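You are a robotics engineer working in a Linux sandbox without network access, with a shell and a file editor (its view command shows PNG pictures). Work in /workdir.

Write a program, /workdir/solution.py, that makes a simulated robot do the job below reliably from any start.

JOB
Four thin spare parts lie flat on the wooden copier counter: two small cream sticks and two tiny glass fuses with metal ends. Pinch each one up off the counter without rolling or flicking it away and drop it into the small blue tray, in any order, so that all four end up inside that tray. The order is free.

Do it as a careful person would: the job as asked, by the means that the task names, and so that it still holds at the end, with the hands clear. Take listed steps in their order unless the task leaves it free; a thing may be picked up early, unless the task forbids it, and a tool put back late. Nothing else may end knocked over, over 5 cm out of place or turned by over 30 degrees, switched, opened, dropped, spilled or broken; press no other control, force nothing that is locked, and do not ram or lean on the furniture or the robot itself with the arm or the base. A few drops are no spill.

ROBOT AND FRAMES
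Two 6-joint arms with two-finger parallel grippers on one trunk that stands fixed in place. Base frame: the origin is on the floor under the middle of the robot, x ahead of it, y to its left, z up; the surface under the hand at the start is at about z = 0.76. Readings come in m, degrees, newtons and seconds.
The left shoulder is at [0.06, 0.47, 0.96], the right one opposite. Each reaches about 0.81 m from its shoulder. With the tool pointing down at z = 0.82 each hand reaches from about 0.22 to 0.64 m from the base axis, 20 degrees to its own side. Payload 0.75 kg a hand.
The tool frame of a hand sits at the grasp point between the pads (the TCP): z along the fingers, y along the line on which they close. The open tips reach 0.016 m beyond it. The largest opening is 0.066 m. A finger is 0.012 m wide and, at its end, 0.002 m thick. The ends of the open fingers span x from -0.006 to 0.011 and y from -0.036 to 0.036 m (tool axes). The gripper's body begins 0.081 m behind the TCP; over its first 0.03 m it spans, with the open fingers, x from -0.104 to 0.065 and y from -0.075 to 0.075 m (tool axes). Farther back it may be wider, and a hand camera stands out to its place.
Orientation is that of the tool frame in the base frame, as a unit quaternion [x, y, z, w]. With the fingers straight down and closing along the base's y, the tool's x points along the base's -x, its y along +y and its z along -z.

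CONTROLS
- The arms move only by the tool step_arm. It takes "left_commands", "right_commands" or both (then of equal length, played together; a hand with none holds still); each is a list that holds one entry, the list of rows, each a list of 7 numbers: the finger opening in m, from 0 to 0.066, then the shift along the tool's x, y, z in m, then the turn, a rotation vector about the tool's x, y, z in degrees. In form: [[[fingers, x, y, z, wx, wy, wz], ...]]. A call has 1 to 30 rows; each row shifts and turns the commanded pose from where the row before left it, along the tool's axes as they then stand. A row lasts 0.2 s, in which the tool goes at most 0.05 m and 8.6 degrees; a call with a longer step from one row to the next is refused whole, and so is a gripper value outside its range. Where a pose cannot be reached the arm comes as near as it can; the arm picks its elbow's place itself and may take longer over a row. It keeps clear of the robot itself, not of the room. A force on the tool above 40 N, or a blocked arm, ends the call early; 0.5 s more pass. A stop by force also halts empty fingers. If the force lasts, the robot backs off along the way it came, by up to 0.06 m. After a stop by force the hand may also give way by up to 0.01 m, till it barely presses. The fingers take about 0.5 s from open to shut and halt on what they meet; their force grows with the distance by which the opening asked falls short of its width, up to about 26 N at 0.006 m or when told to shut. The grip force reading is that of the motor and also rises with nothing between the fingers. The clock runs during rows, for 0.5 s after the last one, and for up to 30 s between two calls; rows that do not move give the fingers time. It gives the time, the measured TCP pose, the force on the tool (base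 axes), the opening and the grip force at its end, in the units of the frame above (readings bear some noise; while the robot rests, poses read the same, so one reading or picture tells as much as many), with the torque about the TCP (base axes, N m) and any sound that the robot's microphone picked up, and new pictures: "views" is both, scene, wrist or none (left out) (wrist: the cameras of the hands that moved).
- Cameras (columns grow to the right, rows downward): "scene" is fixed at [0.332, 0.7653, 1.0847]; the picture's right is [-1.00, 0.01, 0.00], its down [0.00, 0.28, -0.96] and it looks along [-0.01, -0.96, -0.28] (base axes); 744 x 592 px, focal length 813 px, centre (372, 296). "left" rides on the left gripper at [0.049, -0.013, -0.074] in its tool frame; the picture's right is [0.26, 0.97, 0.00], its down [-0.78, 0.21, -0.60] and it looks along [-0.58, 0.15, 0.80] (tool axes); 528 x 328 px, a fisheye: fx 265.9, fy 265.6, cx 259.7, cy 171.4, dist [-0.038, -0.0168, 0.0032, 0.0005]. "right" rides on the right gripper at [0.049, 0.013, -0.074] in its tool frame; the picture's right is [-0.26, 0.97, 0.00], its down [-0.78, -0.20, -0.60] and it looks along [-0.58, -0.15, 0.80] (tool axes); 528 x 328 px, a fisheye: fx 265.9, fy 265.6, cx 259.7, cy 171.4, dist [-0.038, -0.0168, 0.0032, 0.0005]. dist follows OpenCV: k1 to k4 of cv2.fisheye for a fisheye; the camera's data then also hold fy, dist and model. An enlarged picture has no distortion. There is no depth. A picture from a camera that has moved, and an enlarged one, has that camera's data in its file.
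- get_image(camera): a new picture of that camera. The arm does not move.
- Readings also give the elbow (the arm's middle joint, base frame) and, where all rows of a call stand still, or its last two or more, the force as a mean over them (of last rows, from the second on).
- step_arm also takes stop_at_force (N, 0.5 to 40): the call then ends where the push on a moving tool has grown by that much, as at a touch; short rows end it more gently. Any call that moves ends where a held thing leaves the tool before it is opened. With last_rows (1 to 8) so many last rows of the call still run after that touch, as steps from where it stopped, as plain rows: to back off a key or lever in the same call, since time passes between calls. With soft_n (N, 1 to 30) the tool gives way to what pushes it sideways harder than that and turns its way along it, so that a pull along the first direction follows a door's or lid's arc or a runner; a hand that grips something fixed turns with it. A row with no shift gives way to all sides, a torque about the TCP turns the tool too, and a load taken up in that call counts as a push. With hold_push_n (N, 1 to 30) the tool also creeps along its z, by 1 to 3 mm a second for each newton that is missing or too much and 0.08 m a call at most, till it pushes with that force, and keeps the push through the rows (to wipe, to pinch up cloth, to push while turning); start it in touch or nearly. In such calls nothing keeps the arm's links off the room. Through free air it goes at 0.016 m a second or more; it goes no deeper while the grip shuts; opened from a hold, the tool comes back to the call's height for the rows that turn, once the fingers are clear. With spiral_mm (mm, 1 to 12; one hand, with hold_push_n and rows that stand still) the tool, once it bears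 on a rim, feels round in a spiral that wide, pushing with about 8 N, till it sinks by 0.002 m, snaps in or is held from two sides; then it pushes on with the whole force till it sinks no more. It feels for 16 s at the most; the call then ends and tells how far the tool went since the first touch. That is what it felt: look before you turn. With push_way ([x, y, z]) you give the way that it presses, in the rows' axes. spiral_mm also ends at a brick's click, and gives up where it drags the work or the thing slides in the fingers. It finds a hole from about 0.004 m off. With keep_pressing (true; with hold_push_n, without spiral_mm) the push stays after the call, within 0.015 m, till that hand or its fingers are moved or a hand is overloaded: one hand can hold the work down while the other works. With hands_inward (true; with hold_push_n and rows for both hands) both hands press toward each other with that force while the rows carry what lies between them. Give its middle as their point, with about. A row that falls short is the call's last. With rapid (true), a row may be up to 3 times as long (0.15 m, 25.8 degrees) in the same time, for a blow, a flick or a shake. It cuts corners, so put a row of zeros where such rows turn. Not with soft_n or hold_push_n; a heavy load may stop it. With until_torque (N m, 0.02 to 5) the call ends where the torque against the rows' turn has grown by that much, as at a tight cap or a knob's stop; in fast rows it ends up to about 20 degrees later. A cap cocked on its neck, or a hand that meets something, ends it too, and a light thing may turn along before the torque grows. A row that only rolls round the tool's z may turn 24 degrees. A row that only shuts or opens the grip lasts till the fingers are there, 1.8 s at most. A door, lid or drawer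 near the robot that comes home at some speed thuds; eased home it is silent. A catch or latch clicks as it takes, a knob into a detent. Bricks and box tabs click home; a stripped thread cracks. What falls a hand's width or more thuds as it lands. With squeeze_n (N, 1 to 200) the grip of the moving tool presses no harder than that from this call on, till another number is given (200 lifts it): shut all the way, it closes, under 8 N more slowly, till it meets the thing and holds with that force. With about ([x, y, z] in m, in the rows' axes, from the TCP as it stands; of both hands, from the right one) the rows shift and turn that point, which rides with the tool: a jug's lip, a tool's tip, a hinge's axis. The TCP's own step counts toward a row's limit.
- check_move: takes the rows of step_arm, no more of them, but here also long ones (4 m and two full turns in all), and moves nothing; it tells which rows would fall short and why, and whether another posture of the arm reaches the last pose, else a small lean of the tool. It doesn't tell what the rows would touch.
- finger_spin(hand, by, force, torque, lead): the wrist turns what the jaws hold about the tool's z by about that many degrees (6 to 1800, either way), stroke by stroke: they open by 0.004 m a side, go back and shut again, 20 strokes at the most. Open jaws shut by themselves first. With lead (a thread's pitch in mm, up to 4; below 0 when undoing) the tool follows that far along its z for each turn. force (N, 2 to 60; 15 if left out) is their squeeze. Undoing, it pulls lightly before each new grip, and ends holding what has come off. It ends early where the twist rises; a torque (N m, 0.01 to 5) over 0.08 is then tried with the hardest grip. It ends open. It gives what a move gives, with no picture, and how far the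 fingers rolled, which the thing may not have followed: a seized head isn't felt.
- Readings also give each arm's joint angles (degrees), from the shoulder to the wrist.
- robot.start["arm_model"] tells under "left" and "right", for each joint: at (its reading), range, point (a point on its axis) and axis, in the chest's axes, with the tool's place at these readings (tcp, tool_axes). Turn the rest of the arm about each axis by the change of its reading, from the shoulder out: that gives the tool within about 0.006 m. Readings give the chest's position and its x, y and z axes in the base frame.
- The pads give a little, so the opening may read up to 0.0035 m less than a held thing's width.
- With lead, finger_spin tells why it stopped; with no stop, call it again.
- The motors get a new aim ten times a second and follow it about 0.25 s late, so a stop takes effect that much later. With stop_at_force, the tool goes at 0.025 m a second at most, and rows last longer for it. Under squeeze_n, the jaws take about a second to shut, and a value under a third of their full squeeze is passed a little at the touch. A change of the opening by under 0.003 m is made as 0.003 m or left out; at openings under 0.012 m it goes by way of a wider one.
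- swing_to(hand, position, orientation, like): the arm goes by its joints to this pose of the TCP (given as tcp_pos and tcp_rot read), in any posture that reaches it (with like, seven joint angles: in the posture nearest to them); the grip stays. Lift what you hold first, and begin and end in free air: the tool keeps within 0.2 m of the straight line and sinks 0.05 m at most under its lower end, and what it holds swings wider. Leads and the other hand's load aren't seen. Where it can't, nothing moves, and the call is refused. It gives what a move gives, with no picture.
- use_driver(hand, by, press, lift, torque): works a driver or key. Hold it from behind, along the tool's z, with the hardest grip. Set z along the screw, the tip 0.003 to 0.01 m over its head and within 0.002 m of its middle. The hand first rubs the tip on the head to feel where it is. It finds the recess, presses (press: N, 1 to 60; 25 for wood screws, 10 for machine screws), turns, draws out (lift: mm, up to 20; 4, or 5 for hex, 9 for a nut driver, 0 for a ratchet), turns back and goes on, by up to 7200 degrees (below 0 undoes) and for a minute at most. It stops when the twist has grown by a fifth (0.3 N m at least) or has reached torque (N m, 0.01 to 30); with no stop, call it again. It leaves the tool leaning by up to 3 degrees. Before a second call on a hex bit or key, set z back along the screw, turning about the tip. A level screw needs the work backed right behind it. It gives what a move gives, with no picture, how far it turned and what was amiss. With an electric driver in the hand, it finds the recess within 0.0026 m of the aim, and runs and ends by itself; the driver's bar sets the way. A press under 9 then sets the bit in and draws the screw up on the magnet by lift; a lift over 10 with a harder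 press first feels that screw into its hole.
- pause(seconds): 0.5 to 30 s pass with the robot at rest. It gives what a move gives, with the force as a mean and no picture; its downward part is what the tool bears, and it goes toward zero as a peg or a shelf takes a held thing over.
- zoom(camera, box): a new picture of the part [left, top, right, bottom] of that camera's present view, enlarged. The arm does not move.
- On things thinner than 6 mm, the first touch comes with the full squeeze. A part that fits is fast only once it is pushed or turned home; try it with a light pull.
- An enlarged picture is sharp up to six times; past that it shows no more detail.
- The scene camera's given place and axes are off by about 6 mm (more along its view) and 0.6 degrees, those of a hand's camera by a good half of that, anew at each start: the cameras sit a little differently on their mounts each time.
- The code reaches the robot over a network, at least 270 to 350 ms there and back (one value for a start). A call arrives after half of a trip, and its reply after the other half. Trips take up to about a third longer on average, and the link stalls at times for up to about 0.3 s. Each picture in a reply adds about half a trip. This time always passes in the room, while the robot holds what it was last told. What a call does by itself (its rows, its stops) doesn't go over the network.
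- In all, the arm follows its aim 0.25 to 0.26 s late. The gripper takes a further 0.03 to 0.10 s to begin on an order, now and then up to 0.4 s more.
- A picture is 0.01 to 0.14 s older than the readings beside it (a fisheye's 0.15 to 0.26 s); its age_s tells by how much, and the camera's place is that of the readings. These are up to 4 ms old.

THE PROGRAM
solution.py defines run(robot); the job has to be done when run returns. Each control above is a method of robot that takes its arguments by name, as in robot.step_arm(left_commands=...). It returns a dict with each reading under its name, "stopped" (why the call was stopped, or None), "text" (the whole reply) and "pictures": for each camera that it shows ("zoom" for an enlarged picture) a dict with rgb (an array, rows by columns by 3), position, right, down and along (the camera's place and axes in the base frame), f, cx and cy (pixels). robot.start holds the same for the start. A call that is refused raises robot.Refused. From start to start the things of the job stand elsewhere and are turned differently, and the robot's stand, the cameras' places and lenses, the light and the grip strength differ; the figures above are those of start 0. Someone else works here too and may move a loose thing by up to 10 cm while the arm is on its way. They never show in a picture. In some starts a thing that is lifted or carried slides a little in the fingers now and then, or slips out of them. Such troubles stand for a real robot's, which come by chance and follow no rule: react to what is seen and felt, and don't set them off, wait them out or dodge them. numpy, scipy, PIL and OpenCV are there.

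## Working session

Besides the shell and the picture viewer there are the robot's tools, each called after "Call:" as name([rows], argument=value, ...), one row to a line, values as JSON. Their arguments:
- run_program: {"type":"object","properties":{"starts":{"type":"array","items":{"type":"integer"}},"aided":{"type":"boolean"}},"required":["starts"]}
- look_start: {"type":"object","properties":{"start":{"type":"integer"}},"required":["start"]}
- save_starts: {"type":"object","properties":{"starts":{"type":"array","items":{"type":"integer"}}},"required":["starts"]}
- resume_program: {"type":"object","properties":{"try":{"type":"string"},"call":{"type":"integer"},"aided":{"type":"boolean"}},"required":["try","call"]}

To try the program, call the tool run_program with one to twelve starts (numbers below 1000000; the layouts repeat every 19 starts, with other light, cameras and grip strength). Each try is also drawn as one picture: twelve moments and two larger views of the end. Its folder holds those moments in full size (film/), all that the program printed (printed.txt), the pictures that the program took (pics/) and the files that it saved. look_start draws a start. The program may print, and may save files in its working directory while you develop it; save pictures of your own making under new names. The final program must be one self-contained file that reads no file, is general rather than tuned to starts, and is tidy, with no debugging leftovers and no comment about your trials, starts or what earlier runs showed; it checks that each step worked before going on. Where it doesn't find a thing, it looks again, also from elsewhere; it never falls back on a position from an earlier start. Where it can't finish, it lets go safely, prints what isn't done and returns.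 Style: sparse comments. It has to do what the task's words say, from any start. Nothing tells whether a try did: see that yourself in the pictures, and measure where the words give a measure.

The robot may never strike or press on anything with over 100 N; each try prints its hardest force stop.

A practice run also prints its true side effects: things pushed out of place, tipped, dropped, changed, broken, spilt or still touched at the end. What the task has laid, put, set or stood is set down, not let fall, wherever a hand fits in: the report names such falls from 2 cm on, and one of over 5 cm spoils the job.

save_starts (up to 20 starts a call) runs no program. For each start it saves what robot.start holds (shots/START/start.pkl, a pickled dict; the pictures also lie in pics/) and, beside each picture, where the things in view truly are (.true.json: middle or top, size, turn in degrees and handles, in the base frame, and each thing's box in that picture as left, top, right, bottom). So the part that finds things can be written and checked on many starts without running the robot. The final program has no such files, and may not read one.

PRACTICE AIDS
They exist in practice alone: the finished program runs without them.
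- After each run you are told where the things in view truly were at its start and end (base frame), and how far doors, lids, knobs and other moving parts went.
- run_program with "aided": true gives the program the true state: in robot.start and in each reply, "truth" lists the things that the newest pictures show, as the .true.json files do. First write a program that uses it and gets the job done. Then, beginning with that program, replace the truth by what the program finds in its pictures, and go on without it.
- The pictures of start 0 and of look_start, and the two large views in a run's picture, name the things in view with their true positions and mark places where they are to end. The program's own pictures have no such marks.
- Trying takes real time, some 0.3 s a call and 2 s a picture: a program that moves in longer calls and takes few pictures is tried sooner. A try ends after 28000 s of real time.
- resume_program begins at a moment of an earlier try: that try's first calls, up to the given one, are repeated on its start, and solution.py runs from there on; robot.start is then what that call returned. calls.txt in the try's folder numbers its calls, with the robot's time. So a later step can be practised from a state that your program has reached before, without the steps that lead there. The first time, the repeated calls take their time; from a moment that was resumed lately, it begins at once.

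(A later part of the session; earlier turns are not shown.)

Call:
run_program(starts=[0,10,13,16,17,8], aided=true)

```text
start 0: the program ran to its end; ended at 90 s after 48 calls; force stops 0; side effects: none; picture: runs/003_start0/film.png
truly, at the start (base frame, m): bridge saddle middle [0.53, 0.192, 0.762], turned 154.0 degrees; label dish top [0.415, 0.057, 0.764], turned 11.0 degrees; bridge saddle middle [0.48, -0.275, 0.762], turned -46.0 degrees; glass fuse middle [0.371, 0.22, 0.763], turned 166.0 degrees; glass fuse middle [0.413, -0.113, 0.763], turned 40.0 degrees; label dish middle [0.415, 0.057, 0.77], turned 11.0 degrees; card in a pouch middle [0.45, 0.35, 0.761], turned -87.0 degrees; rubber stamp middle [0.53, -0.32, 0.799], turned -90.0 degrees; card in a pouch middle [0.45, 0.52, 0.761], turned -90.0 degrees; index card middle [0.43, -0.43, 0.761], turned -90.0 degrees; comb punch lever middle [0.779, 0.07, 1.026], turned to -0.0 degrees (shut 0.0, open 60.0)
truly, at the end (base frame, m): bridge saddle middle [0.536, 0.248, 0.762], turned 154.0 degrees; label dish top [0.415, 0.057, 0.764], turned 11.0 degrees; bridge saddle middle [0.48, -0.275, 0.762], turned -46.0 degrees; glass fuse middle [0.371, 0.22, 0.763], turned 166.0 degrees; glass fuse middle [0.413, -0.113, 0.763], turned 40.0 degrees; card in a pouch middle [0.45, 0.35, 0.761], turned -87.0 degrees; index card middle [0.43, -0.43, 0.761], turned -90.0 degrees; rubber stamp middle [0.53, -0.32, 0.799], turned -90.0 degrees; label dish middle [0.415, 0.057, 0.77], turned 11.0 degrees
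truly, parts that move: comb punch lever turns from 0 (shut) to 60 (open) degrees: -0 at the start, -0 to -0 on the way, -0 at the end; pouch press power switch turns from 0 (shut) to 46 (open) degrees: -0 at the start, -0 to -0 on the way, -0 at the end; copier copy button slides from 0 (shut) to 3 (open) mm: -0 at the start, -0 to -0 on the way, -0 at the end; pouch press lid turns from 0 (shut) to 85 (open) degrees: -0 at the start, -0 to -0 on the way, -0 at the end
eft low t 40.6 cmd [0.371 0.22  0.825] err mm [ 4.5 -2.1  8.2] rot [-0.65 -0.65 -0.13] F [ 3.2 -1.   5.8] None
zoom left [182, 28, 316, 160] (528, 528, 3) 893.8 308.2 566.5
left up t 43.4 cmd [0.371 0.22  0.92 ] err mm [ -2.1   2.6 -11.1] rot [ 0.82  1.37 -0.06] F [-1.4  1.2 -9.5] None
left park t 47.2 cmd [0.33 0.33 1.  ] err mm [ 3.1 -2.  -1.8] rot [ 0.11  0.46 -0.23] F [13.5 -6.6  2.1] None
right tray t 51.1 cmd [0.3947 0.0268 0.93  ] err mm [ 0.613  -0.5452  4.5   ] rot [ 0.23 -0.34 -0.45] F [-17.6 -27.1  -7.6] None
zoom right [146, 0, 380, 157] (528, 528, 3) 449.6 254.7 470.9
right tray t 54.9 cmd [0.4037 0.0282 0.92  ] err mm [-0.6559  0.8309  2.8   ] rot [ 0.2  -0.39 -0.16] F [-6.  -5.8  1. ] None
zoom right [167, 0, 385, 161] (528, 528, 3) 486.5 216.6 486.4
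right tray t 60.3 cmd [0.3925 0.0357 0.92  ] err mm [1.356  0.2457 0.9   ] rot [-0.17 -0.21 -0.04] F [-15.  -23.6  -5.3] None
zoom right [132, 0, 362, 169] (528, 528, 3) 457.3 299.5 467.3
right tray t 64.2 cmd [0.4069 0.045  0.87  ] err mm [0.2067 1.1344 5.3   ] rot [ 0.3  -0.32 -0.13] F [4.8 6.5 5.1] None
zoom right [107, 0, 404, 172] (528, 528, 3) 328.2 274.5 417.7
right up t 66.5 cmd [0.4069 0.045  0.92  ] err mm [ -0.9933  -1.1656 -26.2   ] rot [-2.14  1.28 -0.07] F [ 1.9  1.9 -7.3] None
right hover t 70.0 cmd [ 0.48  -0.275  0.89 ] err mm [ -1.4   4.  -12.4] rot [-0.    1.23 -0.31] F [16.3  9.1 -5.2] None
zoom right [154, 0, 356, 162] (528, 528, 3) 536.5 278.2 499.4
right low t 72.7 cmd [ 0.48  -0.275  0.825] err mm [1.  3.8 4.3] rot [ 0.66 -0.1  -0.42] F [1.3 0.  5.1] None
zoom right [171, 4, 339, 160] (528, 528, 3) 668.3 280.2 543.1
right up t 76.9 cmd [ 0.48  -0.275  0.92 ] err mm [ -3.5   0.  -15.3] rot [-0.21  1.99 -0.41] F [-1.3  0.3 -8.6] None
right hover t 79.4 cmd [ 0.413 -0.113  0.89 ] err mm [-0.2  1.8  3.9] rot [ 0.62 -0.03 -0.05] F [-13.3 -14.9  -1.1] None
zoom right [172, 0, 359, 147] (528, 528, 3) 586.0 245.0 535.0
right low t 82.0 cmd [ 0.413 -0.113  0.825] err mm [1.8 3.7 7.1] rot [ 0.67 -0.19 -0.05] F [2.1 2.5 5.3] None
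zoom right [189, 6, 352, 159] (528, 528, 3) 692.9 225.2 551.3
right up t 84.8 cmd [ 0.413 -0.113  0.92 ] err mm [ -2.1  -0.6 -18.6] rot [-1.02  1.61 -0.05] F [ 0.2 -0.2 -8.6] None
right park t 89.4 cmd [ 0.33 -0.33  1.  ] err mm [ 1.6  1.4 -6. ] rot [0.23 0.46 0.11] F [10.8  6.7  0.3] None
every row is in reach
left hand would fall short: row 1 (row 1: the arm is stretched; short by 0.329 m and 0.0 degrees; no clear posture reaches the last pose from here)

start 10: the program ran to its end; ended at 85 s after 48 calls; force stops 0; side effects: none; picture: runs/003_start10/film.png
truly, at the start (base frame, m): bridge saddle middle [0.352, 0.123, 0.762], turned -104.0 degrees; label dish top [0.414, -0.023, 0.764], turned -96.0 degrees; bridge saddle middle [0.567, -0.048, 0.762], turned 147.0 degrees; glass fuse middle [0.41, 0.104, 0.763], turned 40.0 degrees; glass fuse middle [0.561, -0.096, 0.763], turned 42.0 degrees; label dish middle [0.414, -0.023, 0.77], turned -96.0 degrees; card in a pouch middle [0.45, 0.35, 0.761], turned -87.0 degrees; rubber stamp middle [0.53, -0.32, 0.799], turned -90.0 degrees; index card middle [0.43, -0.43, 0.761], turned -90.0 degrees
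truly, at the end (base frame, m): bridge saddle middle [0.352, 0.123, 0.762], turned -104.0 degrees; label dish top [0.414, -0.023, 0.764], turned -96.0 degrees; bridge saddle middle [0.567, -0.048, 0.762], turned 147.0 degrees; glass fuse middle [0.41, 0.104, 0.763], turned 40.0 degrees; glass fuse middle [0.561, -0.096, 0.763], turned 42.0 degrees; card in a pouch middle [0.45, 0.35, 0.761], turned -87.0 degrees; index card middle [0.43, -0.43, 0.761], turned -90.0 degrees; rubber stamp middle [0.53, -0.32, 0.799], turned -90.0 degrees; card in a pouch middle [0.45, 0.52, 0.761], turned -90.0 degrees; pouch press power switch middle [0.575, 0.5, 0.787], turned to -0.0 degrees (shut 0.0, open 46.0); label dish middle [0.414, -0.023, 0.77], turned -96.0 degrees; copier copy button middle [0.427, 0.73, 1.004], slid to -0.0 (shut 0.0, open 0.003); pouch press lid middle [0.706, 0.44, 0.855], turned to -0.0 degrees (shut 0.0, open 85.0); pouch press middle [0.709, 0.44, 0.81], turned -90.0 degrees
truly, parts that move: pouch press power switch turns from 0 (shut) to 46 (open) degrees: -0 at the start, -0 to -0 on the way, -0 at the end; copier copy button slides from 0 (shut) to 3 (open) mm: -0 at the start, -0 to -0 on the way, -0 at the end; pouch press lid turns from 0 (shut) to 85 (open) degrees: -0 at the start, -0 to -0 on the way, -0 at the end; comb punch lever turns from 0 (shut) to 60 (open) degrees: -0 at the start, -0 to -0 on the way, -0 at the end
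d [0.41  0.104 0.825] err mm [ 1.8 -2.4  6.8] rot [-0.45 -0.42  0.1 ] F [ 4.2 -4.4  5.7] None
zoom left [176, 3, 344, 160] (528, 528, 3) 667.4 262.8 543.5
left up t 42.0 cmd [0.41  0.104 0.92 ] err mm [ -3.7   2.8 -16.8] rot [1.45 1.48 0.05] F [-3.1  2.4 -9.4] None
left park t 45.1 cmd [0.33 0.33 1.  ] err mm [ 2.2 -1.4 -3.7] rot [-0.34  0.46 -0.23] F [11.  -7.   0.5] None
right tray t 48.5 cmd [ 0.4081 -0.0304  0.93  ] err mm [ 0.7835 -1.7708  3.5   ] rot [ 0.1   0.05 -0.44] F [-18.2 -23.4  -5.8] None
zoom right [148, 0, 383, 170] (528, 528, 3) 447.1 247.7 459.9
right tray t 52.3 cmd [ 0.4171 -0.0292  0.92  ] err mm [-0.9808  0.3463  4.9   ] rot [ 0.39 -0.24 -0.38] F [1.5 2.8 4.2] None
zoom right [164, 0, 372, 159] (528, 528, 3) 517.6 239.0 496.6
right tray t 57.6 cmd [ 0.4072 -0.0214  0.92  ] err mm [ 1.486  -0.7677 -1.1   ] rot [ 0.13  0.1  -0.18] F [2.6 1.8 1. ] None
zoom right [137, 0, 377, 172] (528, 528, 3) 435.7 271.3 453.0
right tray t 61.3 cmd [ 0.4174 -0.0187  0.87  ] err mm [0.8131 1.9233 6.5   ] rot [ 0.66 -0.32 -0.18] F [4.4 6.1 5.6] None
zoom right [114, 0, 405, 189] (528, 528, 3) 337.9 264.3 406.9
right up t 63.6 cmd [ 0.4174 -0.0187  0.92  ] err mm [ -1.2869  -0.8767 -21.9   ] rot [-1.77  1.39 -0.28] F [-1.  -2.1 -8. ] None
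right hover t 66.0 cmd [ 0.567 -0.048  0.89 ] err mm [-3.1  0.9  2.5] rot [-0.25  0.66 -0.26] F [-23.2 -18.5  -2.5] None
zoom right [152, 0, 368, 91] (528, 528, 3) 495.8 263.1 551.3
right low t 68.5 cmd [ 0.567 -0.048  0.825] err mm [-1.2  1.7  4.6] rot [ 0.52 -0.01 -0.3 ] F [-5.9 -3.4  3.4] None
zoom right [167, 0, 351, 161] (528, 528, 3) 597.4 266.0 521.9
right up t 73.2 cmd [ 0.567 -0.048  0.92 ] err mm [ -2.   -2.5 -26.1] rot [-1.28  1.92 -0.09] F [-3.6 -2.7 -8.3] None
right hover t 74.9 cmd [ 0.561 -0.096  0.89 ] err mm [-0.4  3.   1.9] rot [ 0.81 -0.12 -0.36] F [-6.1 -3.7  0.2] None
zoom right [127, 0, 311, 162] (528, 528, 3) 570.9 393.2 528.4
right low t 77.4 cmd [ 0.561 -0.096  0.825] err mm [-1.3  0.1  1.3] rot [ 0.18  0.28 -0.  ] F [-8.5 -6.   2.9] None
zoom right [160, 18, 324, 172] (528, 528, 3) 704.9 326.0 514.2
right up t 80.1 cmd [ 0.561 -0.096  0.92 ] err mm [ -3.6  -0.4 -25.3] rot [-1.33  2.24  0.02] F [ 7.5  6.5 -4.2] None
right park t 83.7 cmd [ 0.33 -0.33  1.  ] err mm [ 1.   2.6 -2.4] rot [ 0.57  0.57 -0.11] F [12.3  7.3  1.3] None
every row is in reach
left hand would fall short: row 1 (row 1: the arm is stretched; short by 0.328 m and 0.0 degrees; no clear posture reaches the last pose from here)

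start 13: the program ran to its end; ended at 87 s after 48 calls; force stops 0; side effects: none; picture: runs/003_start13/film.png
truly, at the start (base frame, m): bridge saddle middle [0.489, 0.095, 0.762], turned -11.0 degrees; label dish top [0.443, -0.058, 0.764], turned -1.0 degrees; bridge saddle middle [0.422, -0.12, 0.762], turned -107.0 degrees; glass fuse middle [0.479, 0.136, 0.763], turned -52.0 degrees; glass fuse middle [0.362, -0.149, 0.763], turned -5.0 degrees; label dish middle [0.443, -0.058, 0.77], turned -1.0 degrees; rubber stamp middle [0.48, -0.32, 0.799], turned -90.0 degrees; card in a pouch middle [0.4, 0.35, 0.761], turned -87.0 degrees; index card middle [0.38, -0.43, 0.761], turned -90.0 degrees
truly, at the end (base frame, m): bridge saddle middle [0.489, 0.095, 0.762], turned -11.0 degrees; label dish top [0.443, -0.058, 0.764], turned -1.0 degrees; bridge saddle middle [0.422, -0.12, 0.762], turned -107.0 degrees; glass fuse middle [0.479, 0.136, 0.763], turned -52.0 degrees; glass fuse middle [0.362, -0.149, 0.763], turned -5.0 degrees; card in a pouch middle [0.4, 0.35, 0.761], turned -87.0 degrees; rubber stamp middle [0.48, -0.32, 0.799], turned -90.0 degrees; index card middle [0.38, -0.43, 0.761], turned -90.0 degrees; card in a pouch middle [0.4, 0.52, 0.761], turned -90.0 degrees; pouch press power switch middle [0.525, 0.5, 0.787], turned to -0.0 degrees (shut 0.0, open 46.0); label dish middle [0.443, -0.058, 0.77], turned -1.0 degrees; pouch press lid middle [0.656, 0.44, 0.855], turned to -0.0 degrees (shut 0.0, open 85.0); pouch press middle [0.659, 0.44, 0.81], turned -90.0 degrees; copier copy button middle [0.377, 0.73, 1.004], slid to -0.0 (shut 0.0, open 0.003); pupil tray middle [0.7, -0.36, 0.78], turned -90.0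 degrees
truly, parts that move: pouch press power switch turns from 0 (shut) to 46 (open) degrees: -0 at the start, -0 to -0 on the way, -0 at the end; pouch press lid turns from 0 (shut) to 85 (open) degrees: -0 at the start, -0 to -0 on the way, -0 at the end; copier copy button slides from 0 (shut) to 3 (open) mm: -0 at the start, -0 to -0 on the way, -0 at the end; comb punch lever turns from 0 (shut) to 60 (open) degrees: -0 at the start, -0 to -0 on the way, -0 at the end
0.479 0.136 0.825] err mm [ 1.4 -2.4  5.5] rot [-0.51  0.07  0.07] F [ 2.2 -2.8  4.7] None
zoom left [178, 13, 346, 169] (528, 528, 3) 684.0 255.8 516.8
left up t 44.2 cmd [0.479 0.136 0.92 ] err mm [ -2.7   0.  -18.8] rot [ 1.07  2.18 -0.19] F [ 0.1 -0.7 -7.8] None
left park t 47.2 cmd [0.33 0.33 1.  ] err mm [ 1.7 -3.3 -4.8] rot [-0.23  0.92 -0.11] F [11.8 -7.   2.5] None
right tray t 50.4 cmd [ 0.4366 -0.0649  0.93  ] err mm [ 2.1158 -0.8984  3.6   ] rot [ 0.2  -0.16 -0.42] F [-18.7 -21.2  -5.2] None
zoom right [149, 0, 381, 168] (528, 528, 3) 454.2 249.0 464.0
right tray t 54.1 cmd [ 0.4456 -0.0644  0.92  ] err mm [-1.311   0.7337  3.3   ] rot [ 0.25 -0.03 -0.17] F [-10.9 -11.5  -1.1] None
zoom right [166, 0, 365, 155] (528, 528, 3) 545.4 245.9 510.4
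right tray t 59.4 cmd [ 0.4364 -0.0559  0.92  ] err mm [ 1.7068 -0.2353  0.5   ] rot [ 0.11 -0.02 -0.03] F [-0.6 -1.1  0.6] None
zoom right [136, 0, 379, 174] (528, 528, 3) 429.1 269.8 448.7
right tray t 63.0 cmd [ 0.4467 -0.054   0.87  ] err mm [0.8856 1.6044 6.1   ] rot [ 0.44 -0.43 -0.06] F [2.7 3.9 5.7] None
zoom right [116, 0, 404, 190] (528, 528, 3) 342.9 263.1 407.7
right up t 66.7 cmd [ 0.4467 -0.054   0.92  ] err mm [ 0.0856  0.7044 -1.9   ] rot [-0.29  0.39  0.2 ] F [-16.9 -17.8  -5.6] None
right hover t 68.6 cmd [ 0.422 -0.12   0.89 ] err mm [ -1.8   0.6 -15.6] rot [-1.29  1.47 -0.02] F [16.2 17.2 -2.5] None
zoom right [161, 0, 366, 169] (528, 528, 3) 527.2 252.3 488.4
right low t 71.1 cmd [ 0.422 -0.12   0.825] err mm [1.7 3.5 8.1] rot [ 0.63 -0.44 -0.02] F [1.4 2.  5.8] None
zoom right [168, 13, 332, 166] (528, 528, 3) 700.6 298.1 528.9
right up t 75.5 cmd [ 0.422 -0.12   0.92 ] err mm [ -1.7  -1.4 -17.8] rot [-1.39  1.52 -0.11] F [ 0.5  1.5 -8.6] None
right hover t 77.4 cmd [ 0.362 -0.149  0.89 ] err mm [  0.6  -0.7 -10.6] rot [-1.01  0.94 -0.19] F [13.2 13.3 -2.7] None
zoom right [157, 0, 348, 161] (528, 528, 3) 571.8 286.8 514.6
right low t 79.8 cmd [ 0.362 -0.149  0.825] err mm [1.6 1.8 6.5] rot [ 0.63 -0.51 -0.27] F [2.5 1.4 5.8] None
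zoom right [177, 12, 334, 161] (528, 528, 3) 734.5 279.3 547.7
right up t 82.5 cmd [ 0.362 -0.149  0.92 ] err mm [ -2.   -2.6 -14.1] rot [-1.24  1.35 -0.19] F [ 0.6  1.5 -9.5] None
right park t 85.9 cmd [ 0.33 -0.33  1.  ] err mm [ 1.1  2.2 -2.9] rot [0.   0.57 0.34] F [12.1  7.9  0.8] None
every row is in reach
left hand would fall short: row 1 (row 1: the arm is stretched; short by 0.329 m and 0.0 degrees; no clear posture reaches the last pose from here)

start 16: the program ran to its end; ended at 83 s after 48 calls; force stops 0; side effects: none; picture: runs/003_start16/film.png
truly, at the start (base frame, m): bridge saddle middle [0.325, 0.153, 0.762], turned -7.0 degrees; label dish top [0.344, 0.009, 0.764], turned -164.0 degrees; bridge saddle middle [0.477, -0.142, 0.762], turned 83.0 degrees; glass fuse middle [0.471, 0.256, 0.763], turned 164.0 degrees; glass fuse middle [0.544, -0.14, 0.763], turned -109.0 degrees; label dish middle [0.344, 0.009, 0.77], turned -164.0 degrees; card in a pouch middle [0.4, 0.4, 0.761], turned -87.0 degrees; rubber stamp middle [0.48, -0.27, 0.799], turned -90.0 degrees; comb punch lever middle [0.729, 0.12, 1.026], turned to -0.0 degrees (shut 0.0, open 60.0); index card middle [0.38, -0.38, 0.761], turned -90.0 degrees
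truly, at the end (base frame, m): bridge saddle middle [0.325, 0.153, 0.762], turned -7.0 degrees; label dish top [0.344, 0.009, 0.764], turned -164.0 degrees; bridge saddle middle [0.477, -0.142, 0.762], turned 83.0 degrees; glass fuse middle [0.471, 0.256, 0.763], turned 164.0 degrees; glass fuse middle [0.544, -0.14, 0.763], turned -109.0 degrees; index card middle [0.38, -0.38, 0.761], turned -90.0 degrees; card in a pouch middle [0.4, 0.4, 0.761], turned -87.0 degrees; rubber stamp middle [0.48, -0.27, 0.799], turned -90.0 degrees; card in a pouch middle [0.4, 0.57, 0.761], turned -90.0 degrees; pouch press power switch middle [0.525, 0.55, 0.787], turned to -0.0 degrees (shut 0.0, open 46.0); label dish middle [0.344, 0.009, 0.77], turned -164.0 degrees; pouch press lid middle [0.656, 0.49, 0.855], turned to -0.0 degrees (shut 0.0, open 85.0); pouch press middle [0.659, 0.49, 0.81], turned -90.0 degrees; pupil tray middle [0.7, -0.31, 0.78], turned -90.0 degrees
truly, parts that move: comb punch lever turns from 0 (shut) to 60 (open) degrees: -0 at the start, -0 to -0 on the way, -0 at the end; pouch press power switch turns from 0 (shut) to 46 (open) degrees: -0 at the start, -0 to -0 on the way, -0 at the end; pouch press lid turns from 0 (shut) to 85 (open) degrees: -0 at the start, -0 to -0 on the way, -0 at the end
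 t 38.7 cmd [0.471 0.256 0.825] err mm [ 3.2 -3.7  5.9] rot [-0.55 -0.41 -0.01] F [ 2.4 -1.2  6.1] None
zoom left [182, 23, 318, 157] (528, 528, 3) 867.7 303.4 574.8
left up t 41.3 cmd [0.471 0.256 0.92 ] err mm [ -2.8  -0.7 -17.3] rot [ 0.59  1.88 -0.1 ] F [-2.1  0.9 -8.4] None
left park t 45.4 cmd [0.33 0.33 1.  ] err mm [ 1.4 -2.7 -4.5] rot [-0.34  0.46 -0.46] F [12.7 -7.8  0.1] None
right tray t 49.0 cmd [0.3392 0.0009 0.93  ] err mm [ 0.4057 -1.2945  4.9   ] rot [ 0.21 -0.14 -0.36] F [-10.4 -19.2  -3. ] None
zoom right [146, 0, 382, 170] (528, 528, 3) 444.7 251.9 458.5
right tray t 52.6 cmd [0.3479 0.0033 0.92  ] err mm [-0.5164  0.9334  5.3   ] rot [ 0.05 -0.15 -0.13] F [-13.2 -22.5  -4.4] None
zoom right [156, 0, 379, 166] (528, 528, 3) 476.2 241.5 474.5
right tray t 57.8 cmd [0.3371 0.0097 0.92  ] err mm [ 1.3094 -0.1852  0.9   ] rot [ 0.1  -0.23 -0.18] F [ 5.7 10.3  5.5] None
zoom right [141, 0, 370, 166] (528, 528, 3) 461.7 275.7 467.8
right tray t 61.4 cmd [0.3468 0.0137 0.87  ] err mm [0.9177 1.6074 7.8   ] rot [ 0.64 -0.43 -0.41] F [0.8 2.3 6.1] None
zoom right [112, 0, 405, 189] (528, 528, 3) 334.7 266.9 406.3
right up t 65.0 cmd [0.3468 0.0137 0.92  ] err mm [ 0.1177  0.0074 -7.5   ] rot [-0.56  0.26  0.23] F [4.5 7.4 0.8] None
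right hover t 67.6 cmd [ 0.477 -0.142  0.89 ] err mm [ -2.3  -0.2 -13.4] rot [-0.95  1.32 -0.22] F [17.3 14.2 -0.7] None
zoom right [164, 0, 359, 163] (528, 528, 3) 558.9 258.1 505.6
right low t 70.0 cmd [ 0.477 -0.142  0.825] err mm [0.3 2.6 5.8] rot [ 0.77 -0.51 -0.34] F [-2.4 -1.9  4.8] None
zoom right [173, 14, 332, 162] (528, 528, 3) 727.7 290.0 540.5
right up t 72.6 cmd [ 0.477 -0.142  0.92 ] err mm [ -3.2  -0.7 -18. ] rot [-1.07  1.92 -0.11] F [ 1.2 -0.2 -7.2] None
right hover t 74.4 cmd [ 0.544 -0.14   0.89 ] err mm [-1.9  1.1  3.2] rot [ 0.46  0.03 -0.35] F [-25.5 -16.5  -2.4] None
zoom right [152, 0, 347, 153] (528, 528, 3) 557.3 295.7 518.8
right low t 76.8 cmd [ 0.544 -0.14   0.825] err mm [-0.2  1.4  6.3] rot [ 0.66 -0.23 -0.23] F [0.9 2.  5.1] None
zoom right [173, 9, 340, 166] (528, 528, 3) 681.3 275.0 528.7
right up t 79.4 cmd [ 0.544 -0.14   0.92 ] err mm [ -3.3  -0.5 -24.9] rot [-1.14  2.34 -0.1 ] F [ 1.8  0.7 -7.8] None
right park t 82.6 cmd [ 0.33 -0.33  1.  ] err mm [ 0.4  2.2 -5.5] rot [ 0.11  0.8  -0.34] F [12.8  6.9  0.9] None
every row is in reach
left hand would fall short: row 1 (row 1: the arm is stretched; short by 0.328 m and 0.0 degrees; no clear posture reaches the last pose from here)

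start 17: the program ran to its end; ended at 85 s after 48 calls; force stops 1, the hardest at 40 N; side effects: none; picture: runs/003_start17/film.png
truly, at the start (base frame, m): bridge saddle middle [0.568, 0.234, 0.762], turned 60.0 degrees; label dish top [0.461, 0.004, 0.764], turned -84.0 degrees; bridge saddle middle [0.34, -0.127, 0.762], turned 8.0 degrees; glass fuse middle [0.404, 0.163, 0.763], turned -112.0 degrees; glass fuse middle [0.497, -0.173, 0.763], turned 126.0 degrees; label dish middle [0.461, 0.004, 0.77], turned -84.0 degrees; card in a pouch middle [0.45, 0.4, 0.761], turned -87.0 degrees; rubber stamp middle [0.53, -0.27, 0.799], turned -90.0 degrees; index card middle [0.43, -0.38, 0.761], turned -90.0 degrees
truly, at the end (base frame, m): bridge saddle middle [0.542, 0.292, 0.762], turned 59.0 degrees; label dish top [0.461, 0.004, 0.764], turned -84.0 degrees; bridge saddle middle [0.34, -0.127, 0.762], turned 8.0 degrees; glass fuse middle [0.4, 0.166, 0.763], turned -115.0 degrees; glass fuse middle [0.497, -0.173, 0.763], turned 126.0 degrees; card in a pouch middle [0.45, 0.4, 0.761], turned -87.0 degrees; index card middle [0.43, -0.38, 0.761], turned -90.0 degrees; rubber stamp middle [0.53, -0.27, 0.799], turned -90.0 degrees; card in a pouch middle [0.45, 0.57, 0.761], turned -90.0 degrees; pouch press power switch middle [0.575, 0.55, 0.787], turned to -0.0 degrees (shut 0.0, open 46.0); pouch press lid middle [0.706, 0.49, 0.855], turned to -0.0 degrees (shut 0.0, open 85.0); label dish middle [0.461, 0.004, 0.77], turned -84.0 degrees; pouch press middle [0.709, 0.49, 0.81], turned -90.0 degrees
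truly, parts that move: pouch press power switch turns from 0 (shut) to 46 (open) degrees: -0 at the start, -0 to -0 on the way, -0 at the end; pouch press lid turns from 0 (shut) to 85 (open) degrees: -0 at the start, -0 to -0 on the way, -0 at the end; comb punch lever turns from 0 (shut) to 60 (open) degrees: -0 at the start, -0 to -0 on the way, -0 at the end; copier copy button slides from 0 (shut) to 3 (open) mm: -0 at the start, -0 to -0 on the way, -0 at the end
.5 -44.2] rot [  2.21  -0.08 -10.3 ] F [ 0.6 -2.7  9.4] None
zoom left [134, 13, 347, 209] (528, 528, 3) 516.7 319.6 425.2
left up t 42.1 cmd [0.404 0.163 0.92 ] err mm [  4.5   4.5 -68.4] rot [  3.97   2.39 -10.18] F [ -2.3   2.  -10.4] None
left park t 44.8 cmd [0.33 0.33 1.  ] err mm [ 38.2   5.  -51.1] rot [  2.41   1.26 -10.55] F [13.9 -7.9 -2.1] None
right tray t 48.4 cmd [ 0.4415 -0.0191  0.93  ] err mm [-0.6926 -1.1413 -3.4   ] rot [-0.42  0.5  -0.38] F [-19.7 -23.1  -4.9] None
zoom right [146, 0, 381, 169] (528, 528, 3) 447.3 253.4 460.0
right tray t 52.1 cmd [ 0.45   -0.0191  0.92  ] err mm [-3.6457  0.258  -5.5   ] rot [-0.18  0.57 -0.54] F [-17.6 -20.1  -2.8] None
zoom right [162, 0, 371, 161] (528, 528, 3) 514.9 243.4 493.0
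right tray t 57.5 cmd [ 0.4401 -0.0106  0.92  ] err mm [ -1.0759  -1.1764 -10.4   ] rot [-0.81  0.92 -0.19] F [-2.4 -2.9 -0.1] None
zoom right [135, 0, 380, 181] (528, 528, 3) 424.8 269.8 441.3
right tray t 61.2 cmd [ 0.4544 -0.0038  0.87  ] err mm [-3.4634  0.0448 -5.4   ] rot [-0.59  0.77 -0.32] F [-17.8 -20.9   0.1] None
zoom right [109, 0, 408, 193] (528, 528, 3) 325.1 266.9 400.8
right up t 64.6 cmd [ 0.4544 -0.0038  0.92  ] err mm [ -3.4634  -1.6552 -31.7   ] rot [-2.39  2.25 -0.58] F [13.5 16.5 -4. ] None
right hover t 67.0 cmd [ 0.34  -0.127  0.89 ] err mm [ -0.2   2.2 -17.1] rot [-1.98  1.57 -0.21] F [13.3 14.6 -3.9] None
zoom right [161, 0, 335, 156] (528, 528, 3) 634.0 303.4 546.3
right low t 69.6 cmd [ 0.34  -0.127  0.825] err mm [0.4 4.  2.6] rot [ 0.08  0.09 -0.13] F [0.9 2.6 6.7] None
zoom right [181, 19, 324, 159] (528, 528, 3) 824.0 292.3 566.4
right up t 73.1 cmd [ 0.34  -0.127  0.92 ] err mm [ -3.4  -0.8 -20.8] rot [-1.69  1.86  0.11] F [ 1.3  0.4 -9.3] None
right hover t 75.5 cmd [ 0.497 -0.173  0.89 ] err mm [-1.8  1.7 -4.6] rot [ 0.04  0.62 -0.36] F [-18.8 -11.2  -2.3] None
zoom right [166, 0, 352, 157] (528, 528, 3) 590.1 266.1 523.5
right low t 78.1 cmd [ 0.497 -0.173  0.825] err mm [-1.7  1.2 -0.5] rot [ 0.11  0.4  -0.47] F [1.8 2.5 5.5] None
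zoom right [178, 23, 339, 172] (528, 528, 3) 732.9 268.0 507.1
right up t 80.8 cmd [ 0.497 -0.173  0.92 ] err mm [ -6.2  -2.4 -26.3] rot [-1.61  2.73 -0.47] F [ 0.1 -0.6 -8.4] None
right park t 83.9 cmd [ 0.33 -0.33  1.  ] err mm [-4.6  2.8 -7.3] rot [-0.34  1.15  0.  ] F [12.1  7.8 -0.6] None
every row is in reach
left hand would fall short: row 1 (row 1: the arm is stretched; short by 0.358 m and 0.0 degrees; no clear posture reaches the last pose from here)

start 8: the program ran to its end; ended at 84 s after 48 calls; force stops 0; side effects: none; picture: runs/003_start8/film.png
truly, at the start (base frame, m): bridge saddle middle [0.479, 0.143, 0.762], turned 73.0 degrees; label dish top [0.4, -0.085, 0.764], turned 61.0 degrees; bridge saddle middle [0.53, -0.178, 0.762], turned -65.0 degrees; glass fuse middle [0.351, 0.166, 0.763], turned -143.0 degrees; glass fuse middle [0.486, -0.215, 0.763], turned -53.0 degrees; label dish middle [0.4, -0.085, 0.77], turned 61.0 degrees; card in a pouch middle [0.4, 0.3, 0.761], turned -87.0 degrees; rubber stamp middle [0.48, -0.37, 0.799], turned -90.0 degrees; comb punch lever middle [0.729, 0.02, 1.026], turned to -0.0 degrees (shut 0.0, open 60.0); comb punch middle [0.68, 0.02, 0.81], turned -90.0 degrees; card in a pouch middle [0.4, 0.47, 0.761], turned -90.0 degrees
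truly, at the end (base frame, m): bridge saddle middle [0.479, 0.143, 0.762], turned 73.0 degrees; label dish top [0.4, -0.085, 0.764], turned 61.0 degrees; bridge saddle middle [0.53, -0.178, 0.762], turned -65.0 degrees; glass fuse middle [0.351, 0.166, 0.763], turned -143.0 degrees; glass fuse middle [0.486, -0.215, 0.763], turned -53.0 degrees; card in a pouch middle [0.4, 0.3, 0.761], turned -87.0 degrees; rubber stamp middle [0.48, -0.37, 0.799], turned -90.0 degrees; card in a pouch middle [0.4, 0.47, 0.761], turned -90.0 degrees; index card middle [0.38, -0.48, 0.761], turned -90.0 degrees; label dish middle [0.4, -0.085, 0.77], turned 61.0 degrees; copier copy button middle [0.377, 0.68, 1.004], slid to -0.0 (shut 0.0, open 0.003); pouch press lid middle [0.656, 0.39, 0.855], turned to -0.0 degrees (shut 0.0, open 85.0); pouch press middle [0.659, 0.39, 0.81], turned -90.0 degrees; pupil tray middle [0.7, -0.41, 0.78], turned -90.0 degrees
truly, parts that move: comb punch lever turns from 0 (shut) to 60 (open) degrees: -0 at the start, -0 to -0 on the way, -0 at the end; pouch press power switch turns from 0 (shut) to 46 (open) degrees: -0 at the start, -0 to -0 on the way, -0 at the end; copier copy button slides from 0 (shut) to 3 (open) mm: -0 at the start, -0 to -0 on the way, -0 at the end; pouch press lid turns from 0 (shut) to 85 (open) degrees: -0 at the start, -0 to -0 on the way, -0 at the end
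md [0.351 0.166 0.825] err mm [ 1.3 -2.4  6.1] rot [-0.77 -0.51  0.02] F [ 2.  -3.   5.8] None
zoom left [178, 3, 347, 162] (528, 528, 3) 662.6 254.0 539.9
left up t 44.0 cmd [0.351 0.166 0.92 ] err mm [ -3.2   2.3 -10.8] rot [0.82 1.13 0.02] F [-0.2  0.1 -9.2] None
left park t 46.7 cmd [0.33 0.33 1.  ] err mm [ 2.2 -2.5 -2.7] rot [-0.46  0.46 -0.57] F [11.1 -6.3  1.6] None
right tray t 49.9 cmd [ 0.3938 -0.0921  0.93  ] err mm [-0.0625 -0.3369  1.7   ] rot [ 0.3  -0.11 -0.14] F [-13.5 -17.9  -4.1] None
zoom right [147, 0, 381, 170] (528, 528, 3) 449.6 251.9 460.2
right tray t 53.8 cmd [ 0.4028 -0.0914  0.92  ] err mm [-0.4744 -0.5351  2.7   ] rot [ 0.07 -0.32 -0.04] F [-13.7 -14.8  -3.5] None
zoom right [165, 0, 369, 159] (528, 528, 3) 529.7 241.6 500.8
right tray t 59.2 cmd [ 0.3933 -0.083   0.92  ] err mm [ 1.0592 -1.466   2.5   ] rot [-0.03 -0.23 -0.1 ] F [-10.6 -13.   -1.8] None
zoom right [139, 0, 379, 171] (528, 528, 3) 435.9 265.7 453.2
right tray t 63.0 cmd [ 0.4036 -0.0809  0.87  ] err mm [1.2888 2.2108 5.5   ] rot [ 0.6  -0.49 -0.14] F [3.1 4.4 5.2] None
zoom right [115, 0, 404, 190] (528, 528, 3) 341.3 264.3 407.2
right up t 65.5 cmd [ 0.4036 -0.0809  0.92  ] err mm [ -2.3112  -1.5892 -17.8   ] rot [-1.49  1.43  0.29] F [-2.9 -3.2 -8.5] None
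right hover t 68.0 cmd [ 0.53  -0.178  0.89 ] err mm [-0.7  0.2  0.9] rot [ 0.2   0.16 -0.18] F [-23.3 -13.5  -2.7] None
zoom right [180, 0, 347, 146] (528, 528, 3) 666.0 250.5 568.4
right low t 70.6 cmd [ 0.53  -0.178  0.825] err mm [2.9 1.9 5.9] rot [ 0.43 -0.37 -0.18] F [5.6 3.9 5.9] None
zoom right [188, 21, 332, 163] (528, 528, 3) 823.4 262.5 553.1
right up t 73.4 cmd [ 0.53  -0.178  0.92 ] err mm [ -2.   -0.6 -20.9] rot [-0.87  1.88 -0.28] F [-4.4 -1.9 -7.9] None
right hover t 75.3 cmd [ 0.486 -0.215  0.89 ] err mm [  0.    1.  -13.1] rot [-0.65  1.59 -0.17] F [19.3 11.8 -1.2] None
zoom right [165, 0, 359, 165] (528, 528, 3) 562.3 256.5 504.8
right low t 78.0 cmd [ 0.486 -0.215  0.825] err mm [2.7 2.7 7.1] rot [ 0.62 -0.4  -0.17] F [4.7 2.4 4.7] None
zoom right [179, 11, 338, 163] (528, 528, 3) 723.0 268.2 542.3
right up t 80.8 cmd [ 0.486 -0.215  0.92 ] err mm [ -3.1  -0.6 -16. ] rot [-0.76  1.92 -0.13] F [-3.3 -1.4 -8.7] None
right park t 83.4 cmd [ 0.33 -0.33  1.  ] err mm [ 3.  2. -3.] rot [0.46 0.34 0.34] F [12.1  7.8  2.3] None
every row is in reach
left hand would fall short: row 1 (row 1: the arm is stretched; short by 0.329 m and 0.0 degrees; no clear posture reaches the last pose from here)
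```

```bash
cd /workdir; ls runs; cat runs/*_start10/printed.txt | cut -c1-170
```

```text
002_start0
003_start0
003_start10
003_start13
003_start16
003_start17
003_start8
zoom scene [114, 498, 654, 592] (592, 744, 3) 1120.5 355.5 184.2
zoom scene [221, 391, 640, 592] (592, 744, 3) 1444.1 268.1 66.4
zoom scene [286, 321, 632, 464] (592, 744, 3) 1748.7 184.9 88.5
zoom scene [327, 273, 628, 383] (592, 744, 3) 2010.2 111.2 216.9
left park t 4.5 cmd [0.33 0.33 1.  ] err mm [ 0.  -1.5 -1.1] rot [-0.11  0.8   0.  ] F [11.8 -7.3  4.5] None
right park t 7.5 cmd [ 0.33 -0.33  1.  ] err mm [-0.9 -0.5 -2.6] rot [0.11 0.8  0.  ] F [11.8  8.2  3.8] None
left tray t 11.3 cmd [ 0.3998 -0.0032  0.93  ] err mm [1.8121 1.4075 1.9   ] rot [ 0.13 -0.21  0.28] F [-19.6  27.9  -6.6] None
zoom left [136, 0, 371, 165] (528, 528, 3) 446.9 281.1 464.2
left tray t 15.0 cmd [ 0.3978 -0.0115  0.92  ] err mm [1.159  0.1616 3.7   ] rot [-0.05 -0.14 -0.21] F [-6.   9.   1.5] None
zoom left [152, 0, 384, 168] (528, 528, 3) 453.7 240.7 465.0
left tray t 20.3 cmd [ 0.4082 -0.004   0.92  ] err mm [ 0.2686  0.1008 -2.9   ] rot [0.43 0.18 0.05] F [-9.8 14.9 -4.6] None
zoom left [138, 0, 357, 165] (528, 528, 3) 485.6 299.1 480.7
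left tray t 24.1 cmd [ 0.4111 -0.0189  0.87  ] err mm [1.6166 1.7382 2.    ] rot [ 0.33  0.16 -0.04] F [-20.6  28.4  -3. ] None
zoom left [109, 0, 405, 188] (528, 528, 3) 329.7 270.7 406.2
left up t 27.2 cmd [ 0.4111 -0.0189  0.92  ] err mm [  0.4166   2.2382 -23.6   ] rot [ 2.22  1.37 -0.02] F [ 7.6 -8.1 -4.3] None
left hover t 29.6 cmd [0.352 0.123 0.89 ] err mm [  0.2  -1.8 -11.1] rot [ 1.16  1.01 -0.02] F [ 11.5 -16.   -1.4] None
zoom left [178, 0, 342, 145] (528, 528, 3) 679.9 262.7 574.1
left low t 32.1 cmd [0.352 0.123 0.825] err mm [ 3.2 -2.8  8.1] rot [-0.62 -0.38 -0.01] F [ 2.8 -2.6  6.8] None
zoom left [200, 24, 335, 158] (528, 528, 3) 873.0 232.0 571.9
left up t 35.0 cmd [0.352 0.123 0.92 ] err mm [ -2.3   2.9 -13.6] rot [1.35 1.27 0.1 ] F [ -1.4   1.4 -10. ] None
left hover t 36.9 cmd [0.41  0.104 0.89 ] err mm [-1.1 -0.1  2.2] rot [-0.1   0.05 -0.05] F [-15.9  15.3  -2. ] None
zoom left [161, 0, 356, 155] (528, 528, 3) 559.2 267.6 514.0
left low t 39.3 cmd [0.41  0.104 0.825] err mm [ 1.8 -2.4  6.8] rot [-0.45 -0.42  0.1 ] F [ 4.2 -4.4  5.7] None
zoom left [176, 3, 344, 160] (528, 528, 3) 667.4 262.8 543.5
left up t 42.0 cmd [0.41  0.104 0.92 ] err mm [ -3.7   2.8 -16.8] rot [1.45 1.48 0.05] F [-3.1  2.4 -9.4] None
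left park t 45.1 cmd [0.33 0.33 1.  ] err mm [ 2.2 -1.4 -3.7] rot [-0.34  0.46 -0.23] F [11.  -7.   0.5] None
right tray t 48.5 cmd [ 0.4081 -0.0304  0.93  ] err mm [ 0.7835 -1.7708  3.5   ] rot [ 0.1   0.05 -0.44] F [-18.2 -23.4  -5.8] None
zoom right [148, 0, 383, 170] (528, 528, 3) 447.1 247.7 459.9
right tray t 52.3 cmd [ 0.4171 -0.0292  0.92  ] err mm [-0.9808  0.3463  4.9   ] rot [ 0.39 -0.24 -0.38] F [1.5 2.8 4.2] None
zoom right [164, 0, 372, 159] (528, 528, 3) 517.6 239.0 496.6
right tray t 57.6 cmd [ 0.4072 -0.0214  0.92  ] err mm [ 1.486  -0.7677 -1.1   ] rot [ 0.13  0.1  -0.18] F [2.6 1.8 1. ] None
zoom right [137, 0, 377, 172] (528, 528, 3) 435.7 271.3 453.0
right tray t 61.3 cmd [ 0.4174 -0.0187  0.87  ] err mm [0.8131 1.9233 6.5   ] rot [ 0.66 -0.32 -0.18] F [4.4 6.1 5.6] None
zoom right [114, 0, 405, 189] (528, 528, 3) 337.9 264.3 406.9
right up t 63.6 cmd [ 0.4174 -0.0187  0.92  ] err mm [ -1.2869  -0.8767 -21.9   ] rot [-1.77  1.39 -0.28] F [-1.  -2.1 -8. ] None
right hover t 66.0 cmd [ 0.567 -0.048  0.89 ] err mm [-3.1  0.9  2.5] rot [-0.25  0.66 -0.26] F [-23.2 -18.5  -2.5] None
zoom right [152, 0, 368, 91] (528, 528, 3) 495.8 263.1 551.3
right low t 68.5 cmd [ 0.567 -0.048  0.825] err mm [-1.2  1.7  4.6] rot [ 0.52 -0.01 -0.3 ] F [-5.9 -3.4  3.4] None
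zoom right [167, 0, 351, 161] (528, 528, 3) 597.4 266.0 521.9
right up t 73.2 cmd [ 0.567 -0.048  0.92 ] err mm [ -2.   -2.5 -26.1] rot [-1.28  1.92 -0.09] F [-3.6 -2.7 -8.3] None
right hover t 74.9 cmd [ 0.561 -0.096  0.89 ] err mm [-0.4  3.   1.9] rot [ 0.81 -0.12 -0.36] F [-6.1 -3.7  0.2] None
zoom right [127, 0, 311, 162] (528, 528, 3) 570.9 393.2 528.4
right low t 77.4 cmd [ 0.561 -0.096  0.825] err mm [-1.3  0.1  1.3] rot [ 0.18  0.28 -0.  ] F [-8.5 -6.   2.9] None
zoom right [160, 18, 324, 172] (528, 528, 3) 704.9 326.0 514.2
right up t 80.1 cmd [ 0.561 -0.096  0.92 ] err mm [ -3.6  -0.4 -25.3] rot [-1.33  2.24  0.02] F [ 7.5  6.5 -4.2] None
right park t 83.7 cmd [ 0.33 -0.33  1.  ] err mm [ 1.   2.6 -2.4] rot [ 0.57  0.57 -0.11] F [12.3  7.3  1.3] None
every row is in reach
left hand would fall short: row 1 (row 1: the arm is stretched; short by 0.328 m and 0.0 degrees; no clear posture reaches the last pose from here)
```

```bash
cd /workdir; grep -v ^zoom runs/003_start17/printed.txt | head -14 | cut -c1-250; cd dev; python3 -c "
from geo import *
for s in (0,17):
  L=pickle.load(open(f'../runs/003_start{s}/log.pkl','rb'))
  last=None
  for l in L:
    o=l['o']
    if o.get('stopped'): print(o['text'])
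    c=[t['centre'] for t in o.get('truth',[]) if t['name']=='bridge saddle' and t['centre'][1]>0]
    if c and c!=last: print(s,l['tag'],o.get('t'),o.get('left_tcp_pos'),c); last=c
"
```

```text
left park t 4.4 cmd [0.33 0.33 1.  ] err mm [ 0.9 -0.6 -5.7] rot [0.11 1.15 0.11] F [13.4 -8.2  3.9] None
right park t 7.6 cmd [ 0.33 -0.33  1.  ] err mm [-2.1  1.8 -4.5] rot [-0.11  0.92 -0.11] F [13.2  7.1  3.3] None
left tray t 11.5 cmd [0.4432 0.0247 0.93  ] err mm [2.3468 0.7603 1.8   ] rot [-0.1  -0.12  0.57] F [-22.9  27.7  -7.8] None
left tray t 15.2 cmd [0.4421 0.0161 0.92  ] err mm [2.1311 1.1916 3.4   ] rot [-0.05  0.07  0.17] F [-9.4 11.7 -1.7] None
left tray t 20.6 cmd [0.4518 0.0245 0.92  ] err mm [-0.4496 -2.0249  2.3   ] rot [-0.15 -0.11 -0.18] F [-23.1  26.4  -6.7] None
left tray t 24.3 cmd [0.4555 0.0104 0.87  ] err mm [2.1059 0.3016 2.6   ] rot [-0.13 -0.13  0.01] F [  8.3 -10.6   4.7] None
left up t 26.5 cmd [0.4555 0.0104 0.92  ] err mm [  0.3059   1.3016 -37.8   ] rot [ 3.09  1.1  -8.05] F [-12.7  14.9  -0.2] stopped in row 4 (left hand): the force on the tool passed its limit at 40 N (the readings are from after the stop); the comma
left hover t 29.1 cmd [0.568 0.234 0.89 ] err mm [ 17.5 -32.2 -31.6] rot [ 2.47  1.24 -8.06] F [-18.    9.1  -0.5] None
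left low t 31.7 cmd [0.568 0.234 0.825] err mm [ 17.2 -30.6 -30.2] rot [ 2.49  0.88 -8.17] F [ 28.9 -15.7   8.2] None
left up t 34.0 cmd [0.568 0.234 0.92 ] err mm [ 18.  -31.1 -51.9] rot [  2.27   0.84 -10.63] F [-14.1   7.    1.1] None
left hover t 36.8 cmd [0.404 0.163 0.89 ] err mm [  4.1   4.3 -67.3] rot [  3.72   2.32 -10.19] F [ 16.1 -14.3  -4.8] None
left low t 39.4 cmd [0.404 0.163 0.825] err mm [  7.9   1.5 -44.2] rot [  2.21  -0.08 -10.3 ] F [ 0.6 -2.7  9.4] None
left up t 42.1 cmd [0.404 0.163 0.92 ] err mm [  4.5   4.5 -68.4] rot [  3.97   2.39 -10.18] F [ -2.3   2.  -10.4] None
left park t 44.8 cmd [0.33 0.33 1.  ] err mm [ 38.2   5.  -51.1] rot [  2.41   1.26 -10.55] F [13.9 -7.9 -2.1] None
0 start 0.0 [0.3682, 0.1984, 1.0265] [[0.53, 0.192, 0.762]]
0 low 32.7 [0.5317, 0.1892, 0.8303] [[0.536, 0.248, 0.762]]
17 start 0.0 [0.3151, 0.1621, 1.0625] [[0.568, 0.234, 0.762]]
t: 26.5
left_tcp_pos: [0.4558, 0.0117, 0.8822]
left_tcp_rot: [0.326, 0.943, -0.036, 0.059]
left_force: [-12.7, 14.9, -0.2]
left_wrist_torque: [0.06, 0.14, 0.01]
left_grip_width: 0.0661
left_gripper_force: 0.0
left_joint angles: [49.1, 54.3, 0.0, 37.0, 0.2, 80.9, 10.9]
left_elbow: [0.2421, 0.259, 1.0869]
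right_tcp_pos: [0.3276, -0.329, 0.9964]
right_tcp_rot: [0.002, 1.0, 0.001, -0.006]
right_force: [2.7, 3.3, 3.1]
right_wrist_torque: [-0.23, 0.22, -0.03]
right_grip_width: 0.0661
right_gripper_force: 0.0
right_joint angles: [27.5, -8.8, 0.0, 112.3, 0.5, 77.2, 27.6]
right_elbow: [0.0711, -0.4638, 1.266]
left joints allow a turn about the tool's z of: [180.0, -160.0]
chest position: [0.0002, -0.0001, 0.9601]
chest axes: [[1.0, 0.0, 0.0], [0.0, 1.0, 0.0], [0.0, 0.0, 1.0]]
stops so far: 1, the hardest at 40 N
stopped in row 4 (left hand): the force on the tool passed its limit at 40 N (the readings are from after the stop); the commanded pose is now the measured one
17 low 31.7 [0.5852, 0.2034, 0.7948] [[0.542, 0.292, 0.762]]
```

```bash
cd /workdir/dev; cat >> geo.py <<'EOF'
def ik(p,R,side):
    sg=1 if side=='left' else -1
    d=np.array(p)-0.1997*R.apply([0,0,1])-[0.06,0.47*sg,0.96]
    az=np.arctan2(d[1],d[0]); r=np.hypot(d[0],d[1]); D=np.linalg.norm(d); a,b=0.3059,0.2999
    bend=np.pi-np.arccos(np.clip((a*a+b*b-D*D)/(2*a*b),-1,1))
    el=np.arctan2(d[2],r)+np.arccos(np.clip((a*a+D*D-b*b)/(2*a*D),-1,1))
    F=Rot.from_euler('z',az)*Rot.from_euler('y',bend-el)
    M=F.inv()*R*Rot.from_euler('y',-np.pi/2)
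    q=M.as_euler('XYX')
    return np.degrees([az,el,bend,*q]),D
def load(s,run='003'): return pickle.load(open(f'/workdir/runs/{run}_start{s}/log.pkl','rb'))
EOF
cat > e3.py <<'EOF'
from geo import *
import collections
B=collections.defaultdict(list)
for s in (0,10,13,16,8,17):
    prev={}; E=collections.defaultdict(list)
    for l in load(s):
        if 'cp' not in l or (s==17 and l['side']=='left'): continue
        sd=l['side']; o=l['o']
        qc,D=ik(l['cp'],Rot.from_quat(l['cq']),sd); qm,Dm=ik(o[sd+'_tcp_pos'],Rot.from_quat(o[sd+'_tcp_rot']),sd)
        w=lambda a:(a+180)%360-180
        if sd in prev:
            dq=w(qc-prev[sd]); e=w(qm-qc)
            if s==0 and sd=='left': print(l['tag'],round(D,3),'dq',dq.round(1),'e',e.round(2),'F',np.linalg.norm(o[sd+'_force']).round(0))
            for j in range(6):
                if abs(dq[j])>2: E[sd,j,dq[j]>0].append(e[j])
        prev[sd]=qc
        B[round(Dm/0.015)*0.015].append(np.linalg.norm(o[sd+'_force']))
    for sd in('left','right'):
        if E[sd,0,True]: print(s,sd,' | '.join(f"{np.median(E[sd,j,True]):.2f} {np.median(E[sd,j,False]):.2f}" if E[sd,j,True] and E[sd,j,False] else '-' for j in range(6)))
for k in sorted(B): print(round(k,3),len(B[k]),np.max(B[k]).round(0))
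EOF
python3 e3.py
```

```text
tray 0.561 dq [-21.9 -48.4 -56.4   0.    8.   27.4] e [ 0.35  0.45  0.37 -0.05  0.19  0.07] F 27.0
tray 0.565 dq [ -0.7  -2.   -1.7   0.   -0.3 -65.7] e [ 0.23  0.24 -0.07  0.06  0.4   0.39] F 27.0
tray 0.565 dq [  1.3  -0.   -0.    0.    0.  131.3] e [-0.16 -0.16 -0.61  0.11  0.44 -0.41] F 9.0
tray 0.561 dq [ -0.7  -4.2   2.    0.   -6.1 -65.7] e [ 0.18  0.22 -0.64  0.2   0.7   0.37] F 6.0
up 0.573 dq [ 0.   1.8 -6.4  0.   8.1 66.7] e [ 0.05 -1.56 -0.33  0.26  0.47 -0.14] F 15.0
hover 0.561 dq [18.7  0.2  6.2  0.  -6.  18.7] e [-0.18 -0.62 -0.28 -0.04  0.84 -0.09] F 18.0
low 0.55 dq [ 0.  -3.9  5.4  0.  -9.3  0. ] e [-0.1  -0.03 -1.12 -0.17  0.78 -0.07] F 6.0
up 0.569 dq [  0.    4.9  -9.4   0.   14.3 -12. ] e [-0.03 -2.32 -0.3  -0.26  0.42  0.54] F 10.0
hover 0.42 dq [ -8.2  27.4  52.1   0.  -24.8  -8.2] e [ 0.32 -1.9  -1.07  0.05  0.34  0.42] F 18.0
low 0.404 dq [  0.   -6.9   4.    0.  -10.8   0. ] e [ 0.22  0.73 -0.76 -0.13  0.57  0.43] F 7.0
up 0.43 dq [ 0.   9.3 -6.7  0.  16.   0. ] e [ 0.21 -1.25  0.51 -0.23 -0.18  0.36] F 10.0
park 0.387 dq [ 11.4  21.8  10.9   0.   10.9 -92.6] e [ 0.01 -1.06 -0.75 -0.11  0.16  0.26] F 15.0
0 left -0.09 0.34 | -1.57 0.24 | -0.76 0.03 | - | 0.19 0.70 | -0.11 0.39
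0 right -0.00 0.06 | -1.72 0.30 | -0.42 0.25 | - | -0.20 0.27 | -0.03 0.33
10 left -0.06 0.14 | -1.39 0.30 | -0.72 0.32 | - | 0.17 0.66 | -0.06 0.28
10 right -0.21 0.10 | -2.08 0.34 | -0.39 0.00 | - | 0.27 0.14 | -0.04 0.33
13 left 0.01 0.16 | -1.92 0.14 | -0.98 -0.41 | - | 0.46 0.27 | -0.04 0.28
13 right -0.17 0.13 | -1.67 0.39 | -0.50 0.09 | - | -0.02 0.25 | -0.16 0.14
16 left -0.10 0.19 | -1.47 0.40 | -0.29 0.32 | - | -0.33 -0.03 | -0.24 0.20
16 right -0.10 0.06 | -1.71 0.66 | -0.07 0.14 | - | 0.02 -0.18 | 0.09 0.29
8 left 0.04 0.05 | -1.15 0.35 | 0.05 0.21 | - | -0.38 -0.03 | 0.05 0.14
8 right -0.07 -0.16 | -1.81 0.36 | -0.95 0.28 | - | -0.03 0.56 | -0.26 0.15
17 right -0.04 0.42 | -2.49 -0.31 | -0.55 0.17 | - | -0.01 0.38 | 0.14 0.53
0.39 22 16.0
0.405 1 7.0
0.42 3 18.0
0.435 4 18.0
0.45 3 9.0
0.465 7 20.0
0.48 4 20.0
0.495 2 9.0
0.51 5 23.0
0.525 10 24.0
0.54 9 22.0
0.555 14 27.0
0.57 11 27.0
0.585 44 36.0
0.6 4 30.0
```

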